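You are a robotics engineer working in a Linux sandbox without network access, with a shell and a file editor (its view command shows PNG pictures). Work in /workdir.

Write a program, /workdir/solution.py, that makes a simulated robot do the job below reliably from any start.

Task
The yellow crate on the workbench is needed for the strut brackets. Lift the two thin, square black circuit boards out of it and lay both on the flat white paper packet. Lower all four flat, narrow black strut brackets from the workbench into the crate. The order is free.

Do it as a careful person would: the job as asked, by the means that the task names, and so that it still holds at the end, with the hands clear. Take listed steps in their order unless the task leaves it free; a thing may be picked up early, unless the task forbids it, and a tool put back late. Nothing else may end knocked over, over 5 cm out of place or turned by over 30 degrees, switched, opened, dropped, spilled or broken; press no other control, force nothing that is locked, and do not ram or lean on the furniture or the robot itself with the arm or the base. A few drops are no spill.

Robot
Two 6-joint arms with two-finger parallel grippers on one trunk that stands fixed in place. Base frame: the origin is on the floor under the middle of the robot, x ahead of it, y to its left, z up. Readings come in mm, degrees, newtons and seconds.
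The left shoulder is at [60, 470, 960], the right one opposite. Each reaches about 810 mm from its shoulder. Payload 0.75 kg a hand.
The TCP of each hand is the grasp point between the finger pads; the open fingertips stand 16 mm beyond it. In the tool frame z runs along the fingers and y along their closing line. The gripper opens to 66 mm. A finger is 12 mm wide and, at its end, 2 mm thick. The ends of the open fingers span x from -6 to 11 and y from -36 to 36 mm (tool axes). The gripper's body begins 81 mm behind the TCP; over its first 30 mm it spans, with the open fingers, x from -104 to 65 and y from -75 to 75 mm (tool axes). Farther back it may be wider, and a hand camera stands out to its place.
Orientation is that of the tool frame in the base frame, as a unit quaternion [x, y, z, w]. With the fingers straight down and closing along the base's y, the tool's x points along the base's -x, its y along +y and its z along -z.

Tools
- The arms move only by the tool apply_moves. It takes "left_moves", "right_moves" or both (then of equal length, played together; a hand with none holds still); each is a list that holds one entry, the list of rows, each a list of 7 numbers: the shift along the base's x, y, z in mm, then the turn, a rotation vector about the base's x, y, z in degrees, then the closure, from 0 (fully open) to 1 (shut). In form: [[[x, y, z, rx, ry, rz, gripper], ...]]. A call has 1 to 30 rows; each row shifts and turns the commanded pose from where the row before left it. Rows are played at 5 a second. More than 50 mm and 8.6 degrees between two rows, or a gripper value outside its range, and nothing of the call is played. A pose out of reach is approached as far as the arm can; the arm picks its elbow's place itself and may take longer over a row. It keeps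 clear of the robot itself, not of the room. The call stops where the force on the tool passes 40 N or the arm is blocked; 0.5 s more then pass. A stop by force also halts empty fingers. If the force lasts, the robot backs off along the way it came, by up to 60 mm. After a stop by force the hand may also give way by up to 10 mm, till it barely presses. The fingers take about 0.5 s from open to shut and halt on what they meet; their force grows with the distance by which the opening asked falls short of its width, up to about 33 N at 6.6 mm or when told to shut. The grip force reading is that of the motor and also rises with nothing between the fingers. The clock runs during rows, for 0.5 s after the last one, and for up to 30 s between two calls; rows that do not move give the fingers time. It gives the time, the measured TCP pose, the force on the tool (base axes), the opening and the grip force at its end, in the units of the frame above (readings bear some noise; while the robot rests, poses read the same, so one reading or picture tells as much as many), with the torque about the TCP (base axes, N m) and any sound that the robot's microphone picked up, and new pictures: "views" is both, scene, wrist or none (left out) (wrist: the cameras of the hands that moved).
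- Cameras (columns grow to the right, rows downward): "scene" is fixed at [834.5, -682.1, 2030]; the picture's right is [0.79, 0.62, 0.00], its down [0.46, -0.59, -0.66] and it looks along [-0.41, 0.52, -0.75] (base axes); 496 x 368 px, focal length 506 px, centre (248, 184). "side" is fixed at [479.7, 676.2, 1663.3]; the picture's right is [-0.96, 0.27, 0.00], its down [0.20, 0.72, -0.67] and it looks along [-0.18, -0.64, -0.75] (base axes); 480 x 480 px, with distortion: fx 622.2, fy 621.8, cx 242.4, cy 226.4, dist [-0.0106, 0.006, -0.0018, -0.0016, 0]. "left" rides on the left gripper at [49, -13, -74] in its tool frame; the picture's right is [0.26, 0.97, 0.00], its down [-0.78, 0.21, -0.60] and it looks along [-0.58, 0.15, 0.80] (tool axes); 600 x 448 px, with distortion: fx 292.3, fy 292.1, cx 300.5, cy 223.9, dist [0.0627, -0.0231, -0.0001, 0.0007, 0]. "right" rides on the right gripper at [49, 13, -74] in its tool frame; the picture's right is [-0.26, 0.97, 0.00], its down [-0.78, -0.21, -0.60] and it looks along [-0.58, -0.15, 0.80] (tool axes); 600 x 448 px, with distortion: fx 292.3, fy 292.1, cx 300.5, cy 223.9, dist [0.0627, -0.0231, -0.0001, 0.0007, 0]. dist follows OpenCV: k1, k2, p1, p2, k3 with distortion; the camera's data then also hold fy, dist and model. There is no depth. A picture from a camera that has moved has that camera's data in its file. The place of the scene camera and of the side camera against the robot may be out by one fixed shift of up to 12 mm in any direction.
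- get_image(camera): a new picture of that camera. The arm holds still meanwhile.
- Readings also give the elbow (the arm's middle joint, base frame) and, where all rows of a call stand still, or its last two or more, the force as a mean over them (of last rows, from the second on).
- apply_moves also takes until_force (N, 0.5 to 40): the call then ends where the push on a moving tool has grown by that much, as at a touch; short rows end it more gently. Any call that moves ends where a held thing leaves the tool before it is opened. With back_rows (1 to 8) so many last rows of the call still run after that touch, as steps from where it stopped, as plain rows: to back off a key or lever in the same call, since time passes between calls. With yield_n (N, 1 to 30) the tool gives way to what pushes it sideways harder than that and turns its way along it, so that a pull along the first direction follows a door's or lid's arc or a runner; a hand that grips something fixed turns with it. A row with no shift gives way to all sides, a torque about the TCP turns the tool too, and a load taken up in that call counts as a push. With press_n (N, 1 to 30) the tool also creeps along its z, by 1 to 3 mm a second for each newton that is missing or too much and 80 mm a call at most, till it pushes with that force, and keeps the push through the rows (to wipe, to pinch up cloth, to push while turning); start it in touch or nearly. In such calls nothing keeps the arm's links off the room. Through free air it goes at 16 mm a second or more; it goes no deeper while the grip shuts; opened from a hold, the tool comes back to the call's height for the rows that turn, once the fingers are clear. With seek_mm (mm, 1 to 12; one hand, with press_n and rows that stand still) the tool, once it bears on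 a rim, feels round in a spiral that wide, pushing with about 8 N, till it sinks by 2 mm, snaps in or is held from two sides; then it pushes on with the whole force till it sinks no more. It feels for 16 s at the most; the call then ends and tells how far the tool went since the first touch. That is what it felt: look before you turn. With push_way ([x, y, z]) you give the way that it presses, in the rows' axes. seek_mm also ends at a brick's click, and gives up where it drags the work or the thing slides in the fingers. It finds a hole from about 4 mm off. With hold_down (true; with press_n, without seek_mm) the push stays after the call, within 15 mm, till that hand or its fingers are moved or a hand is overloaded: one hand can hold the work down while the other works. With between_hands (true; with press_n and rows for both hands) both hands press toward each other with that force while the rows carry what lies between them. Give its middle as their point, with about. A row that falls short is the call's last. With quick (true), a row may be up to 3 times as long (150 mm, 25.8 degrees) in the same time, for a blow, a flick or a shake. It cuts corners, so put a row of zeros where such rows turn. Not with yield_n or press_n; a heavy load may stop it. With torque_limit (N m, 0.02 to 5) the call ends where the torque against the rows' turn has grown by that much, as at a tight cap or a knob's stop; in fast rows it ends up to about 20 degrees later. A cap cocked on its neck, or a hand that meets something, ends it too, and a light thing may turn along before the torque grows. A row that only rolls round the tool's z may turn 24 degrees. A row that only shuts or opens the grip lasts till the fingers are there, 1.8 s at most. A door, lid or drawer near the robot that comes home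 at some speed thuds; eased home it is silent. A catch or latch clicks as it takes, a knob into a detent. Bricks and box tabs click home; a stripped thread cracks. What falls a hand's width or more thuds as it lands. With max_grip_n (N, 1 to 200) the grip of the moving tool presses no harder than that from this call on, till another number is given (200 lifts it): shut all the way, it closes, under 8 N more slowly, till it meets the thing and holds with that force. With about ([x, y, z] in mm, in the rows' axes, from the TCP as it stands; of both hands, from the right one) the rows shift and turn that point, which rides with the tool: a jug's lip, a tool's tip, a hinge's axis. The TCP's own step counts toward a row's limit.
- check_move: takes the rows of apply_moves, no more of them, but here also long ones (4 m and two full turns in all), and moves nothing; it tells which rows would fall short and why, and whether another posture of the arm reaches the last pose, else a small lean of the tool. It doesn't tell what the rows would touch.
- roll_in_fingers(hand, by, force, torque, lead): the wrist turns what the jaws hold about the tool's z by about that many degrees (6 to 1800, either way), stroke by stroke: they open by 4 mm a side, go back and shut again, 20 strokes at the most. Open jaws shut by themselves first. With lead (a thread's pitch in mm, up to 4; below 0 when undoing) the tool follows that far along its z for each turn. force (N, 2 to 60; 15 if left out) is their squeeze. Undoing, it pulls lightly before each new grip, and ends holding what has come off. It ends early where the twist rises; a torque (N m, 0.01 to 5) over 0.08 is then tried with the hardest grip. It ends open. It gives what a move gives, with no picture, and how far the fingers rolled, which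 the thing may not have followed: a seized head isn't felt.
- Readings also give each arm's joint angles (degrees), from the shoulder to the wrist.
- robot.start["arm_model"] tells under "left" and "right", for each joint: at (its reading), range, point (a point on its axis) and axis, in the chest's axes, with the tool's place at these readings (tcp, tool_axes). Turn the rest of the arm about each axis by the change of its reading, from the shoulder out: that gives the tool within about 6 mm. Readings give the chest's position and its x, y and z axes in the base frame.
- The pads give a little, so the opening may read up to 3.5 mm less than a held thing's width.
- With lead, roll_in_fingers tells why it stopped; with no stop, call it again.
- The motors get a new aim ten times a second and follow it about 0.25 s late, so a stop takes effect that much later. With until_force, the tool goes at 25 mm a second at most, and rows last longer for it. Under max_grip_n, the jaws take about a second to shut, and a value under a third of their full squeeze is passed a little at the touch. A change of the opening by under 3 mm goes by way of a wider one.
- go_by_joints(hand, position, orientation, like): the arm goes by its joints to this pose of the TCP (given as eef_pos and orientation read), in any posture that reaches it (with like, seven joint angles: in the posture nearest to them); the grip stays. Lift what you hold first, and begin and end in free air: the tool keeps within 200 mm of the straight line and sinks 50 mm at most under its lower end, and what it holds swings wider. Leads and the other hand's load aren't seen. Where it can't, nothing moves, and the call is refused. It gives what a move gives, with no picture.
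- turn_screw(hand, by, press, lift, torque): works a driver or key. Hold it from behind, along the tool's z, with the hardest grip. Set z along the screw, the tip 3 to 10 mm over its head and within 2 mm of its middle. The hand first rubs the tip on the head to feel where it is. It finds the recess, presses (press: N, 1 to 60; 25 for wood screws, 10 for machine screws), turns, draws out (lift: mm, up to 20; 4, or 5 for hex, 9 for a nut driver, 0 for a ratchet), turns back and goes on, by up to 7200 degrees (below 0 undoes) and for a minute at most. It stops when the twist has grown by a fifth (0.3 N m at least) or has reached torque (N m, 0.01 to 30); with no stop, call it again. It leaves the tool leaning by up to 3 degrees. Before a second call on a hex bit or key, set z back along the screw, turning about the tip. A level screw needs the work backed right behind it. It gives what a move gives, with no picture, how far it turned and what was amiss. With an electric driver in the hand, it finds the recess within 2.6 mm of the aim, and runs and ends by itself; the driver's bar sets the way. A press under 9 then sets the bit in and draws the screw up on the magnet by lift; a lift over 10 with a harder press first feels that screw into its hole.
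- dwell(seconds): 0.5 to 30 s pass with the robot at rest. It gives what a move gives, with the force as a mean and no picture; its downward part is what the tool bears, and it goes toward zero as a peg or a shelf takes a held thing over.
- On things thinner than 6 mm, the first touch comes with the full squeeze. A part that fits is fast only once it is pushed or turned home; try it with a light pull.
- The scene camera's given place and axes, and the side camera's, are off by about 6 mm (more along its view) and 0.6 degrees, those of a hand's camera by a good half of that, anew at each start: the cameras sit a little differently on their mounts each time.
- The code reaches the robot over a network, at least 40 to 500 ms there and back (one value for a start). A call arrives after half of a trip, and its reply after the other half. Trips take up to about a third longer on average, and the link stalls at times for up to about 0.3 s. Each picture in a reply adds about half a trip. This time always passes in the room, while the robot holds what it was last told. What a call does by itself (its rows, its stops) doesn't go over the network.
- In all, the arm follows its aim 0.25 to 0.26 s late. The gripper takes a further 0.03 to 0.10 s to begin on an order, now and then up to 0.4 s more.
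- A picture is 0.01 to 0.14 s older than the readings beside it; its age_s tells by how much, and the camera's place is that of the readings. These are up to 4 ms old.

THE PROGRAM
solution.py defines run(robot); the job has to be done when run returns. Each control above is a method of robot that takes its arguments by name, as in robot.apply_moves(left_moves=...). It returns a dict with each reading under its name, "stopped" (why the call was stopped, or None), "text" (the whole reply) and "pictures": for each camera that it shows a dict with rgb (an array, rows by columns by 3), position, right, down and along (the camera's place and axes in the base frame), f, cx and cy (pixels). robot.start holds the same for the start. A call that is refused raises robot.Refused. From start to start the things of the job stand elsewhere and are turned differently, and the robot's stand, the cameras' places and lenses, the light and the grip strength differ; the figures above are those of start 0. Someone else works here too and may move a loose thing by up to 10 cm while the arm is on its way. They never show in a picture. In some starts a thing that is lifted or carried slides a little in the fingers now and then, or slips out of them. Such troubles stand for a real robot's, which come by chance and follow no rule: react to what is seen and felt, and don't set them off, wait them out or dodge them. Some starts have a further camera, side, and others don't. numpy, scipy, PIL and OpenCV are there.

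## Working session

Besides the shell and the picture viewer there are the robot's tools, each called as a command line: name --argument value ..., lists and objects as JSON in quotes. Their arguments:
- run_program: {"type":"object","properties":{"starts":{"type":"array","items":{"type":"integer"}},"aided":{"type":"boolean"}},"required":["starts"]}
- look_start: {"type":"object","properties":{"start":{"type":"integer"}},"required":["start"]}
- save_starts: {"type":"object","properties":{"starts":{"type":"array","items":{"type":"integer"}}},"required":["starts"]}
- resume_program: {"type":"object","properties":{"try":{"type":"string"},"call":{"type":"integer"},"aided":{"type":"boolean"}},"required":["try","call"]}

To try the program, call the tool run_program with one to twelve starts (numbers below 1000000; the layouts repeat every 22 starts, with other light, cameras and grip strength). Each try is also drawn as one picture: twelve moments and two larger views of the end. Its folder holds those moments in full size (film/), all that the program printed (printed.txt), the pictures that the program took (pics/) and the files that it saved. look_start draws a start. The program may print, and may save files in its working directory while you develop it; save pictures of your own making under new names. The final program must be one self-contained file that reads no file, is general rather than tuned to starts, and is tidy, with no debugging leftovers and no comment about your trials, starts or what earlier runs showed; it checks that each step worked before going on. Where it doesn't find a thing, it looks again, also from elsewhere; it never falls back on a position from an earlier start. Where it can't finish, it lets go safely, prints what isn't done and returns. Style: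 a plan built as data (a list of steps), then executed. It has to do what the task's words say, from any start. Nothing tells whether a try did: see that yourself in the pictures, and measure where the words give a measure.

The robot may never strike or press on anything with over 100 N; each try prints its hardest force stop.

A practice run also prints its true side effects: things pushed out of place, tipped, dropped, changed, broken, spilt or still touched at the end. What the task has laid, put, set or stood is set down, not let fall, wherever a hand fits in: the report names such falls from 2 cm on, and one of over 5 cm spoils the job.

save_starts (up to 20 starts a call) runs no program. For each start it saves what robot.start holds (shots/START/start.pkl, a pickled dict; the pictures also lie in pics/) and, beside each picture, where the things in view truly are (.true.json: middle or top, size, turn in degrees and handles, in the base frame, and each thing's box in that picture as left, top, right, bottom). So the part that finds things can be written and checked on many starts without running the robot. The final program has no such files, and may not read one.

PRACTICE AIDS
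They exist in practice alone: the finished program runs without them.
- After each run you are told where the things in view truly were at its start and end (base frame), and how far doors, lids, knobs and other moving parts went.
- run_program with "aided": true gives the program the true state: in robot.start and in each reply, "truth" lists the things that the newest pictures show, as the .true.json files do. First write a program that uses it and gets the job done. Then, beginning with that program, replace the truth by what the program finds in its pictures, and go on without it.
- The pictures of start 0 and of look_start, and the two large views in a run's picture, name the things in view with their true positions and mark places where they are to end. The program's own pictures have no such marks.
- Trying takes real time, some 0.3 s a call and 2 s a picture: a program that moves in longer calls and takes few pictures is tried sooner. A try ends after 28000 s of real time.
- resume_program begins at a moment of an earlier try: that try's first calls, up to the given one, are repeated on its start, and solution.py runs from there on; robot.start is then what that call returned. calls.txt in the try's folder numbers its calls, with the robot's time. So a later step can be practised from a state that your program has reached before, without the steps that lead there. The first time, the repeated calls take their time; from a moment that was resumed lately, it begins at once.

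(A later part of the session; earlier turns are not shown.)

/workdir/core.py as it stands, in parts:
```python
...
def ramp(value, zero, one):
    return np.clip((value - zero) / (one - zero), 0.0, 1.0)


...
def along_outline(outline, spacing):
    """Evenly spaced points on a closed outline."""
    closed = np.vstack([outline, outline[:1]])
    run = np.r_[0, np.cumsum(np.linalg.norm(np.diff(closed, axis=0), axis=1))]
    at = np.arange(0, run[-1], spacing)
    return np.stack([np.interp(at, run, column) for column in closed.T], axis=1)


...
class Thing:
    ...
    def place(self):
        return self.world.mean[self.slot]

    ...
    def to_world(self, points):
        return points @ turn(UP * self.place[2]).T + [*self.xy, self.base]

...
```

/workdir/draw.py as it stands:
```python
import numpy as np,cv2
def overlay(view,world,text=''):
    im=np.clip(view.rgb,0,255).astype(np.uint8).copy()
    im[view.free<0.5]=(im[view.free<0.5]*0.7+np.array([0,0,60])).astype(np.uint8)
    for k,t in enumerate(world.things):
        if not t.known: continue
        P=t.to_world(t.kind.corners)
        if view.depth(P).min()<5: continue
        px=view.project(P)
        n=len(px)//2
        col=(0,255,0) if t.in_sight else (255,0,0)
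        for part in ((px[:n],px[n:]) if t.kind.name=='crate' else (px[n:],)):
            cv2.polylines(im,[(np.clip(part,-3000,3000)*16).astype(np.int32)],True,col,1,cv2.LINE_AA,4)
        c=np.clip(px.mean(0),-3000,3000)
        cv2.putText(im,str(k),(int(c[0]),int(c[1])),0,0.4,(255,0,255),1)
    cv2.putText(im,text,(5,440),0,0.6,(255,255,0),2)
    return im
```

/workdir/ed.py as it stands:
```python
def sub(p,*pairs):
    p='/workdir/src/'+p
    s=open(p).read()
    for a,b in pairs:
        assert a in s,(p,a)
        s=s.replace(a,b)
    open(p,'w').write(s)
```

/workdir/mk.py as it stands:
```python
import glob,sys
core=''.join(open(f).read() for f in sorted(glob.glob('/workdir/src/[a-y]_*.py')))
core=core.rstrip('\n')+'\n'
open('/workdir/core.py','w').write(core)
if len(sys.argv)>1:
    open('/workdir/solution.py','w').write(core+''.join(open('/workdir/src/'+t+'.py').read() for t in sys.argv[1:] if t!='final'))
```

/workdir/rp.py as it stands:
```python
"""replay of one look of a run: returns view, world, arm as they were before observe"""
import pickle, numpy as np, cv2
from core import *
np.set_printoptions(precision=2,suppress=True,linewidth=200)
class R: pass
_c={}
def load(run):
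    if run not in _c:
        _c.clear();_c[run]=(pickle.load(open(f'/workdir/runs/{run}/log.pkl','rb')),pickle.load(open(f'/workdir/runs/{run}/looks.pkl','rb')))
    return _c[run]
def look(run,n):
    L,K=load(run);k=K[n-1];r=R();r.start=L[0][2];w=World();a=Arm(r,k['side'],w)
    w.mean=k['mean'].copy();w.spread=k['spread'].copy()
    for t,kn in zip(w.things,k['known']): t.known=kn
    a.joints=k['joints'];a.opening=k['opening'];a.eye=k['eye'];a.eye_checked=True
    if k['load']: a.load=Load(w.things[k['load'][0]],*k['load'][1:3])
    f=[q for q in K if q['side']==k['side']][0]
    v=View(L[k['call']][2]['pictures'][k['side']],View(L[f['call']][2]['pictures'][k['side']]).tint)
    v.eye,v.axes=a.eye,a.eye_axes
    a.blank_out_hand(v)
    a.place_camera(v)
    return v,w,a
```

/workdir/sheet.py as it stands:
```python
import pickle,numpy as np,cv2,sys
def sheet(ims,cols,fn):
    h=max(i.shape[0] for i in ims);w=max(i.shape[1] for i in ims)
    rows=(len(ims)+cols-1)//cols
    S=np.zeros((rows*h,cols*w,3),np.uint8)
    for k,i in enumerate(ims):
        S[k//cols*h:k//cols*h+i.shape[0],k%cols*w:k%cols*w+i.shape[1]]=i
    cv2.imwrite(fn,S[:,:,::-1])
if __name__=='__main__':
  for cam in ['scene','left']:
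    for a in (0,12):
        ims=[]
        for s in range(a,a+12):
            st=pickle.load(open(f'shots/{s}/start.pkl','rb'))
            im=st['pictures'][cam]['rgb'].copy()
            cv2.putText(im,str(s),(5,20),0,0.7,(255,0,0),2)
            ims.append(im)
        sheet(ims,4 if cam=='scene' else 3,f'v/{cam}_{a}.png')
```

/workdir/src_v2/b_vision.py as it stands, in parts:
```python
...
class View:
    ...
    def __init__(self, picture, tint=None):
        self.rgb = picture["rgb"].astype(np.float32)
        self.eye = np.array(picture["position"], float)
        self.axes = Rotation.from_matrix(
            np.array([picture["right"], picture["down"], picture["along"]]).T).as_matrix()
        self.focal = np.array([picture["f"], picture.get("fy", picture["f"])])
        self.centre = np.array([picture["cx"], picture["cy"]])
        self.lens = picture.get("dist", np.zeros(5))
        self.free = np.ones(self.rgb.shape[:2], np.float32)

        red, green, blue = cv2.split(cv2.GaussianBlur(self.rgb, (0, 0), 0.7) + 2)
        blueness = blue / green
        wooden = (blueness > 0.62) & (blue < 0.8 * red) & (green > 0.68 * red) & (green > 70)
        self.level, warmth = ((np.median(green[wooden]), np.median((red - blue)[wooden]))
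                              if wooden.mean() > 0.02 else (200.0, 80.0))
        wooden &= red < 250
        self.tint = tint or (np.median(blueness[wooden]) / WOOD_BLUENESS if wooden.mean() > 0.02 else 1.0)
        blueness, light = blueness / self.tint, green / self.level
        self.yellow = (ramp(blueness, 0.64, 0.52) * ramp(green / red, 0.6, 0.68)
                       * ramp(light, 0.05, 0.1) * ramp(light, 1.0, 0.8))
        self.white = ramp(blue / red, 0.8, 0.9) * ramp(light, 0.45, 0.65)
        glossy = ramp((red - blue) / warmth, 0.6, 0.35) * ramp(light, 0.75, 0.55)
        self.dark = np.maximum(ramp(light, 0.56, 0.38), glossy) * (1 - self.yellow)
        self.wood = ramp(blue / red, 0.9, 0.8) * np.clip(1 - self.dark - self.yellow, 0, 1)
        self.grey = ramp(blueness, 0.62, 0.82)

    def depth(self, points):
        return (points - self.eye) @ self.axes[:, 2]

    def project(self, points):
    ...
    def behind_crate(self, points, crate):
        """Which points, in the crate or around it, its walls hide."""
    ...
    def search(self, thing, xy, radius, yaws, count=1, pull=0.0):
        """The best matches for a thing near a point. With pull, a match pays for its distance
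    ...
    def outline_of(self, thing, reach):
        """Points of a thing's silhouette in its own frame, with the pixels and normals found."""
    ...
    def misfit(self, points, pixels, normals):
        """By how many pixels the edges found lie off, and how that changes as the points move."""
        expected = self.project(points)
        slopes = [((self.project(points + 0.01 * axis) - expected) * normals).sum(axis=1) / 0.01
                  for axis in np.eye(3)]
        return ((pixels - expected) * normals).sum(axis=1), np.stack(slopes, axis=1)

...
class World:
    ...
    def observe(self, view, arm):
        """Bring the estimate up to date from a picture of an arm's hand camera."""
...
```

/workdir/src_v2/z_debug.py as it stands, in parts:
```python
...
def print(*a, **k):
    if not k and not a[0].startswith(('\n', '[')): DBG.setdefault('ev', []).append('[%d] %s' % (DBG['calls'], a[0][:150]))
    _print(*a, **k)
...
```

```bash
cd /workdir && python3 - <<'E'
from ed import sub
sub('b_vision.py',
("""        self.level, warmth = ((np.median(green[wooden]), np.median((red - blue)[wooden]))
                              if wooden.mean() > 0.02 else (200.0, 80.0))
""","""        self.level, warmth, pallor = (np.median([green[wooden], (red - blue)[wooden], (blue / red)[wooden]], axis=1)
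                                      if wooden.mean() > 0.02 else (200.0, 80.0, 0.57))
"""),
("""        self.dark = np.maximum(ramp(light, 0.56, 0.38), glossy) * (1 - self.yellow)
""","""        brown = ramp(blue / red / pallor, 1.12, 1.0) * ramp(light, 0.24, 0.32)
        self.dark = np.maximum(ramp(light, 0.56, 0.38), glossy) * (1 - np.maximum(self.yellow, brown))
"""))
E
python3 mk.py && cat > t16.py <<'E'
# edge support and match quality of followed / discovered things
from rp import *
import glob,sys
def support(v,t):
    loc,pix,nor=v.outline_of(t,3)
    err=v.misfit(t.to_world(loc),pix,nor)[0]
    corners=t.to_world(t.kind.corners)
    drop=np.maximum(v.eye[2]-corners[:,2:],1.0)
    flat=((corners[:,:2]-v.eye[:2])/drop).astype(np.float32)
    hull=corners[cv2.convexHull(flat,returnPoints=False)[:,0]]
    sp=4*np.linalg.norm(corners.mean(axis=0)-v.eye)/v.focal[0]
    pts=along_outline(hull,sp);d=np.roll(pts,-1,0)-np.roll(pts,1,0)
    ok=np.linalg.norm(d,axis=1)>1.85*sp
    if t is not t.world.crate: ok&=~v.behind_crate(pts,t.world.crate)
    px=v.project(pts);ok&=(map_coordinates(cv2.erode(v.free,np.ones((7,7)),borderValue=0),[px[:,1],px[:,0]],order=1)>0.99)&(v.depth(pts)>20)
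    return (np.abs(err)<1.5).sum()/max(ok.sum(),1),ok.sum()
rows=[]
part=int(sys.argv[1])
for i,f in enumerate(sorted(glob.glob('runs/*/looks.pkl'))):
    run=f.split('/')[1]
    if run[:3] not in ('010','020','021','022') or i%2!=part: continue
    L,K=load(run)
    for n in range(1,len(K or [])+1):
        if n>8 and n%2 and run[:3]!='022': continue
        if run=='022_start23' and 30<n<88: continue
        v,w,a=look(run,n)
        was=[t.known for t in w.things]
        w.observe(v,a)
        for k,t in enumerate(w.things):
            el=np.degrees(np.arctan2(v.eye[2]-905,np.linalg.norm(v.eye[:2]-t.xy)))
            if t.in_sight:
                m=v.search(t,t.xy,2*t.kind.cell,t.place[2]+np.array([0.]))[0]
                rows.append((run,n,t.kind.name,'follow' if was[k] else 'new',*support(v,t),m.quality,m.in_view,el,t.heaped,bool(a.load)))
            elif was[k] and not t.known: rows.append((run,n,t.kind.name,'lost',0,0,0,0,el,False,bool(a.load)))
pickle.dump(rows,open(f'v/sup{part}.pkl','wb'))
E
(python3 t16.py 0 & python3 t16.py 1; wait) && python3 - <<'E'
import pickle,numpy as np
np.set_printoptions(precision=2,suppress=True,linewidth=200)
R=pickle.load(open('/workdir/v/sup0.pkl','rb'))+pickle.load(open('/workdir/v/sup1.pkl','rb'))
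for k in('crate','packet','board','bracket'):
    for how in('follow','new'):
        x=np.array([r[4:9] for r in R if r[2]==k and r[3]==how and not r[9]],float)
        print(k,how,len(x),'support',np.percentile(x[:,0],[0,1,5,25,50]),'quality',np.percentile(x[:,2],[0,1,5,25,50]),'elev',np.percentile(x[:,4],[0,5,25]))
for r in R:
    if r[3]=='lost' or (not r[9] and r[4]<(0.55 if r[2] in('crate','packet') else 0.4)): print(r[:4],np.array(r[4:9],float),r[10])
E
```

```text
crate follow 439 support [0.15 0.73 0.75 0.86 0.97] quality [0.47 0.52 0.54 0.66 0.79] elev [40.14 58.61 60.7 ]
crate new 27 support [0.22 0.27 0.45 0.56 0.89] quality [0.4  0.42 0.48 0.68 0.86] elev [37.54 39.02 59.44]
packet follow 288 support [0.64 0.88 0.97 1.01 1.02] quality [0.6  0.69 0.77 0.84 0.87] elev [22.86 31.64 41.9 ]
packet new 28 support [0.91 0.93 1.   1.   1.01] quality [0.78 0.79 0.8  0.83 0.87] elev [40.22 42.5  46.39]
board follow 630 support [0.41 0.52 0.69 0.95 1.  ] quality [0.47 0.55 0.59 0.7  0.77] elev [18.95 36.34 44.27]
board new 70 support [0.5  0.57 0.74 0.98 1.  ] quality [0.49 0.49 0.64 0.75 0.82] elev [42.45 50.4  57.89]
bracket follow 1430 support [0.34 0.71 0.85 0.92 1.  ] quality [0.24 0.59 0.64 0.76 0.8 ] elev [30.33 40.11 47.5 ]
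bracket new 111 support [0.5  0.54 0.88 0.97 1.  ] quality [0.49 0.59 0.65 0.71 0.75] elev [41.34 57.32 65.22]
('010_start7', 26, 'bracket', 'lost') [ 0.    0.    0.    0.   37.41] True
('010_start7', 26, 'bracket', 'lost') [ 0.    0.    0.    0.   29.96] True
('010_start9', 4, 'crate', 'new') [  0.48 161.     0.53   0.76  66.14] False
('010_start9', 26, 'bracket', 'lost') [ 0.    0.    0.    0.   31.53] True
('010_start9', 26, 'bracket', 'lost') [ 0.   0.   0.   0.  39.2] True
('020_start24', 4, 'crate', 'new') [  0.44 167.     0.49   0.77  64.37] False
('020_start24', 28, 'board', 'lost') [ 0.    0.    0.    0.   69.03] False
('020_start24', 42, 'board', 'lost') [ 0.    0.    0.    0.   68.59] False
('020_start24', 56, 'board', 'lost') [ 0.    0.    0.    0.   68.32] False
('020_start24', 70, 'board', 'lost') [ 0.    0.    0.    0.   68.96] False
('020_start24', 84, 'board', 'lost') [ 0.    0.    0.    0.   69.94] False
('020_start24', 98, 'board', 'lost') [ 0.    0.    0.    0.   68.85] False
('020_start24', 112, 'board', 'lost') [ 0.    0.    0.    0.   68.09] False
('020_start24', 126, 'board', 'lost') [ 0.    0.    0.    0.   69.62] False
('020_start24', 140, 'board', 'lost') [ 0.    0.    0.    0.   69.31] False
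('020_start24', 154, 'board', 'lost') [ 0.    0.    0.    0.   70.13] False
('020_start24', 168, 'board', 'lost') [ 0.   0.   0.   0.  69.1] False
('020_start24', 182, 'board', 'lost') [ 0.    0.    0.    0.   68.89] False
('020_start24', 196, 'board', 'lost') [ 0.    0.    0.    0.   69.01] False
('020_start24', 210, 'board', 'lost') [ 0.    0.    0.    0.   68.69] False
('020_start24', 224, 'board', 'lost') [ 0.    0.    0.    0.   68.65] False
('020_start24', 238, 'board', 'lost') [ 0.    0.    0.    0.   69.93] False
('020_start24', 252, 'board', 'lost') [ 0.    0.    0.    0.   68.49] False
('020_start24', 266, 'board', 'lost') [ 0.    0.    0.    0.   69.15] False
('020_start24', 280, 'board', 'lost') [ 0.    0.    0.    0.   68.95] False
('020_start24', 294, 'board', 'lost') [ 0.    0.    0.    0.   68.92] False
('020_start24', 308, 'board', 'lost') [ 0.    0.    0.    0.   68.55] False
('020_start24', 322, 'board', 'lost') [ 0.    0.    0.    0.   69.68] False
('020_start24', 336, 'board', 'lost') [ 0.   0.   0.   0.  69.1] False
('020_start24', 350, 'board', 'lost') [ 0.    0.    0.    0.   68.69] False
('020_start24', 364, 'board', 'lost') [ 0.    0.    0.    0.   69.19] False
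('020_start24', 378, 'board', 'lost') [ 0.    0.    0.    0.   67.78] False
('020_start24', 392, 'board', 'lost') [ 0.    0.    0.    0.   68.16] False
('020_start24', 406, 'board', 'lost') [ 0.    0.    0.    0.   67.43] False
('020_start24', 420, 'board', 'lost') [ 0.    0.    0.    0.   69.39] False
('020_start24', 434, 'board', 'lost') [ 0.   0.   0.   0.  68.2] False
('020_start24', 448, 'board', 'lost') [ 0.   0.   0.   0.  68.2] False
('020_start24', 462, 'board', 'lost') [ 0.    0.    0.    0.   67.84] False
('020_start24', 476, 'board', 'lost') [ 0.    0.    0.    0.   68.63] False
('020_start24', 490, 'board', 'lost') [ 0.    0.    0.    0.   68.89] False
('020_start24', 504, 'board', 'lost') [ 0.    0.    0.    0.   68.93] False
('020_start34', 20, 'bracket', 'follow') [ 0.38 50.    0.7   0.47 53.29] False
('021_start21', 22, 'bracket', 'lost') [ 0.    0.    0.    0.   39.36] True
('022_start17', 4, 'crate', 'new') [  0.52 128.     0.4    0.67  66.98] False
('022_start17', 6, 'crate', 'follow') [  0.43 115.     0.49   0.53  46.98] False
('022_start17', 6, 'board', 'lost') [ 0.    0.    0.    0.   49.08] False
('022_start17', 7, 'crate', 'follow') [  0.38 141.     0.56   0.71  66.09] False
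('022_start17', 12, 'bracket', 'lost') [ 0.    0.    0.    0.   60.11] False
('022_start17', 40, 'crate', 'follow') [ 0.15 67.    0.77  0.27 75.1 ] True
('022_start17', 43, 'bracket', 'lost') [ 0.    0.    0.    0.   32.11] True
('022_start8', 26, 'crate', 'lost') [ 0.    0.    0.    0.   54.85] True
('022_start8', 26, 'bracket', 'lost') [ 0.    0.    0.    0.   42.28] True
('022_start8', 29, 'crate', 'new') [ 0.22 93.    0.61  0.47 38.8 ] True
('022_start8', 29, 'board', 'lost') [ 0.    0.    0.    0.   20.18] True
('022_start8', 30, 'crate', 'lost') [ 0.    0.    0.    0.   59.84] True
('022_start8', 33, 'packet', 'lost') [ 0.    0.    0.    0.   19.45] True
('010_start10', 4, 'crate', 'new') [  0.49 144.     0.47   0.72  65.28] False
('020_start22', 18, 'board', 'lost') [ 0.    0.    0.    0.   45.16] False
('020_start25', 4, 'crate', 'new') [  0.53 133.     0.51   0.71  65.67] False
('020_start25', 22, 'bracket', 'follow') [ 0.34 95.    0.58  0.55 50.18] False
('021_start14', 22, 'bracket', 'lost') [ 0.    0.    0.    0.   38.99] True
('022_start16', 17, 'bracket', 'lost') [ 0.    0.    0.    0.   70.12] False
('022_start16', 26, 'bracket', 'lost') [ 0.    0.    0.    0.   31.43] True
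('022_start16', 49, 'board', 'lost') [ 0.    0.    0.    0.   18.89] True
('022_start16', 55, 'board', 'lost') [ 0.    0.    0.    0.   54.58] True
('022_start16', 56, 'packet', 'lost') [ 0.    0.    0.    0.   64.32] False
('022_start23', 93, 'board', 'lost') [ 0.    0.    0.    0.   69.98] False
('022_start23', 98, 'bracket', 'lost') [ 0.   0.   0.   0.  70.4] False
('022_start23', 105, 'bracket', 'lost') [ 0.   0.   0.   0.  63.4] False
('022_start23', 108, 'packet', 'lost') [ 0.    0.    0.    0.   39.54] True
('022_start23', 113, 'bracket', 'lost') [ 0.    0.    0.    0.   70.91] False
('022_start23', 114, 'bracket', 'lost') [ 0.    0.    0.    0.   62.97] False
('022_start23', 135, 'crate', 'lost') [ 0.   0.   0.   0.  53.4] True
('022_start23', 138, 'board', 'lost') [ 0.    0.    0.    0.   19.87] True
('022_start23', 138, 'board', 'lost') [ 0.   0.   0.   0.  18.8] True
('022_start23', 138, 'bracket', 'lost') [ 0.    0.    0.    0.   25.53] True
('022_start23', 147, 'board', 'lost') [ 0.    0.    0.    0.   49.35] False
('022_start23', 153, 'packet', 'lost') [ 0.    0.    0.    0.   49.49] True
```

```bash
cd /workdir && cat > t17.py <<'E'
from rp import *
from draw import overlay
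from sheet import sheet
import sys
ims=[]
for spec in sys.argv[1:]:
    run,n=spec.split(':');v,w,a=look(run,int(n));w.observe(v,a)
    print(spec,''.join('-ks'[t.known+t.in_sight] for t in w.things),w.crate.place,w.mean[a.slot][:7])
    ims+=[overlay(v,w,spec)[::1],np.dstack([v.dark*255,v.wood*255,v.yellow*255]).astype(np.uint8)]
ims=[cv2.resize(i,(450,336),interpolation=cv2.INTER_AREA) for i in ims]
sheet(ims,4,'v/s.png')
E
python3 t17.py 022_start17:4 020_start24:4 010_start9:4 022_start17:6 022_start17:7 022_start17:40
```

```text
022_start17:4 skssssss [374.19 -19.45   0.3 ] [-0.1  -0.05  0.05  0.18  0.18 -0.77  0.2 ]
020_start24:4 skssssss [380.31 -22.35  -0.14] [-0.4  -0.67  1.1   0.59 -1.89  0.21 -1.63]
010_start9:4 skssssss [373.4  -20.07   0.88] [ 1.39 -0.26  0.52 -2.89 -0.85 -1.21 -1.08]
022_start17:6 ss-skkkk [404.27  -5.37 -89.55] [-0.22 -0.14  0.13  0.3   0.34 -1.    0.33]
022_start17:7 ss-ssssk [403.65 -35.32 -89.15] [-0.19 -0.14  0.17  0.23  0.29 -0.91  0.38]
022_start17:40 skkksss- [ 366.96  -23.59 -171.05] [-0.25 -0.15  0.29  0.18  0.12 -0.72  1.07]
```

View /workdir/v/s.png

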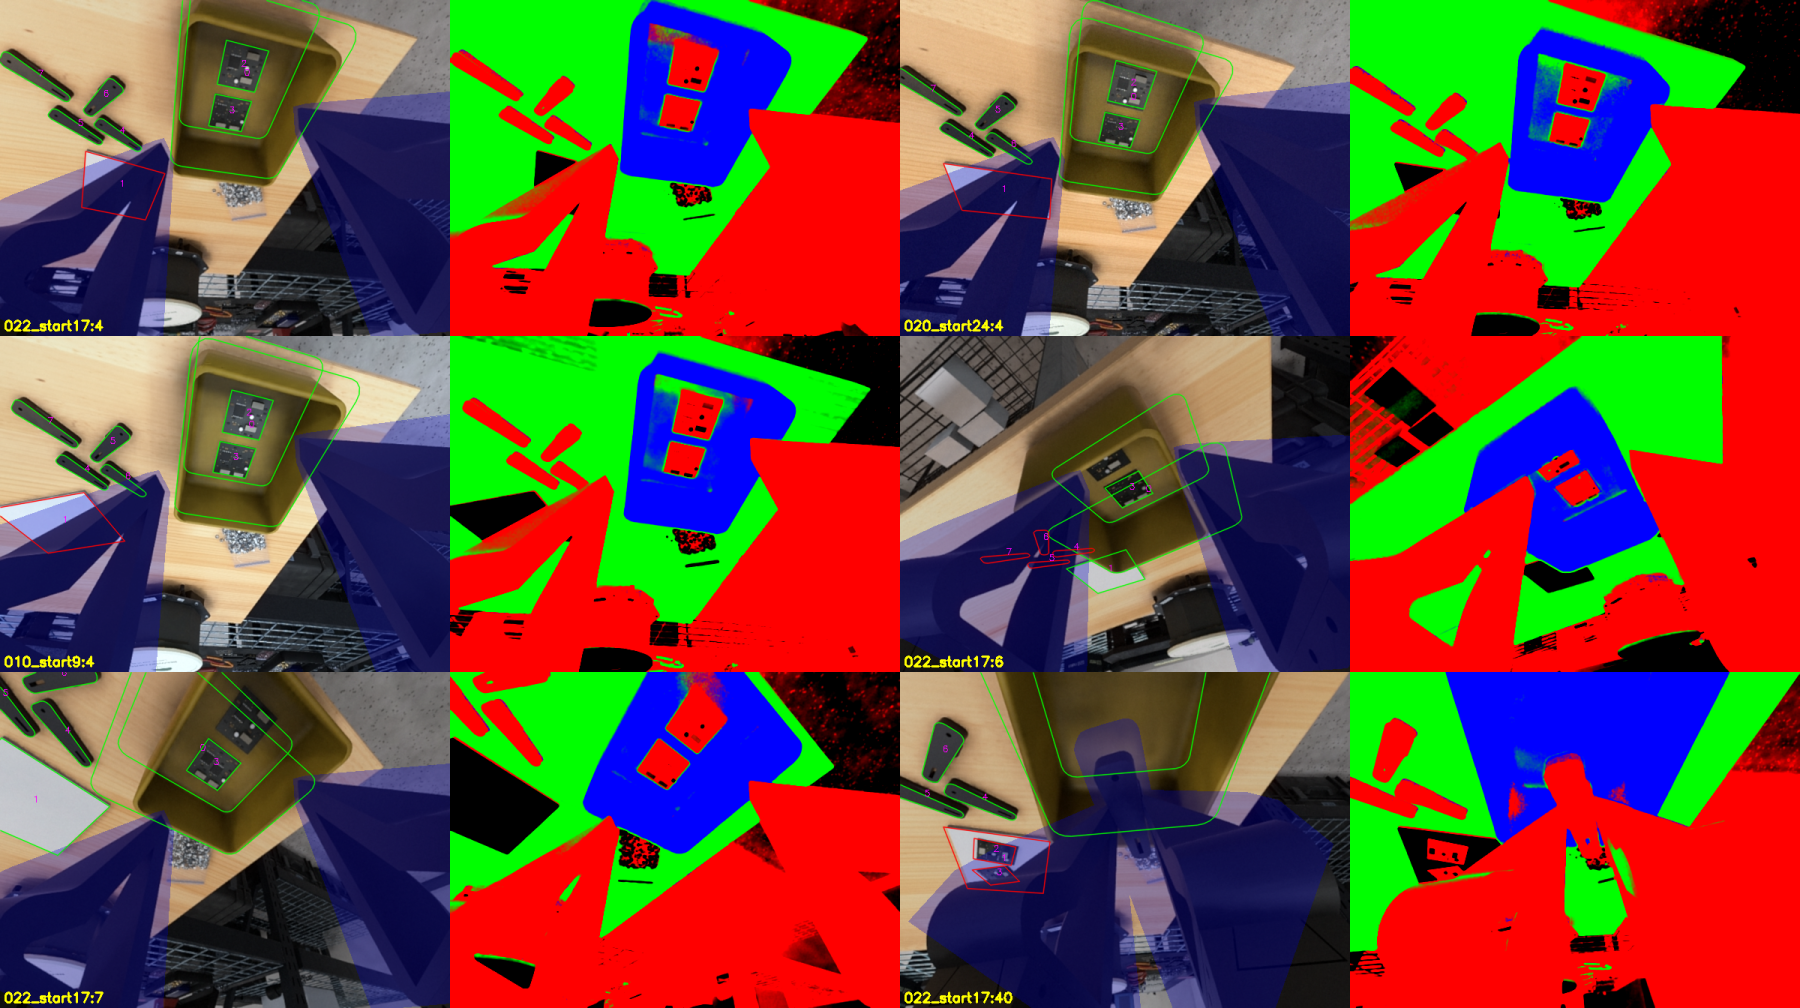

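```bash
cd /workdir && python3 t17.py 021_start14:15 021_start21:15 021_start0:9 022_start17:11 022_start23:102 022_start16:55
```

```text
021_start14:15 kk-skkkk [389.55 -20.96   0.57] [-0.82  0.35 -0.35  1.07  0.88 -4.28  2.33]
021_start21:15 ks-skkkk [443.22 -71.21   0.77] [-1.53 -0.06  0.1   2.94 -0.38  0.3   1.25]
021_start0:9 ksk-kkkk [289.02 188.23  45.33] [-0.61  0.13 -0.41  1.47  0.42  1.82 -0.73]
022_start17:11 kk--sssk [402.37 -36.81 -89.12] [-0.2  -0.52  0.65  0.28  0.26 -0.96 -0.46]
022_start23:102 kk--kkkk [442.35 -64.37   1.26] [-0.64  0.62 -1.3   1.86 -0.42  1.51  0.26]
022_start16:55 kk--kkkk [378.63 -70.11   2.37] [ 0.39 -0.01  0.05 -0.44  2.15  0.38 -0.33]
```

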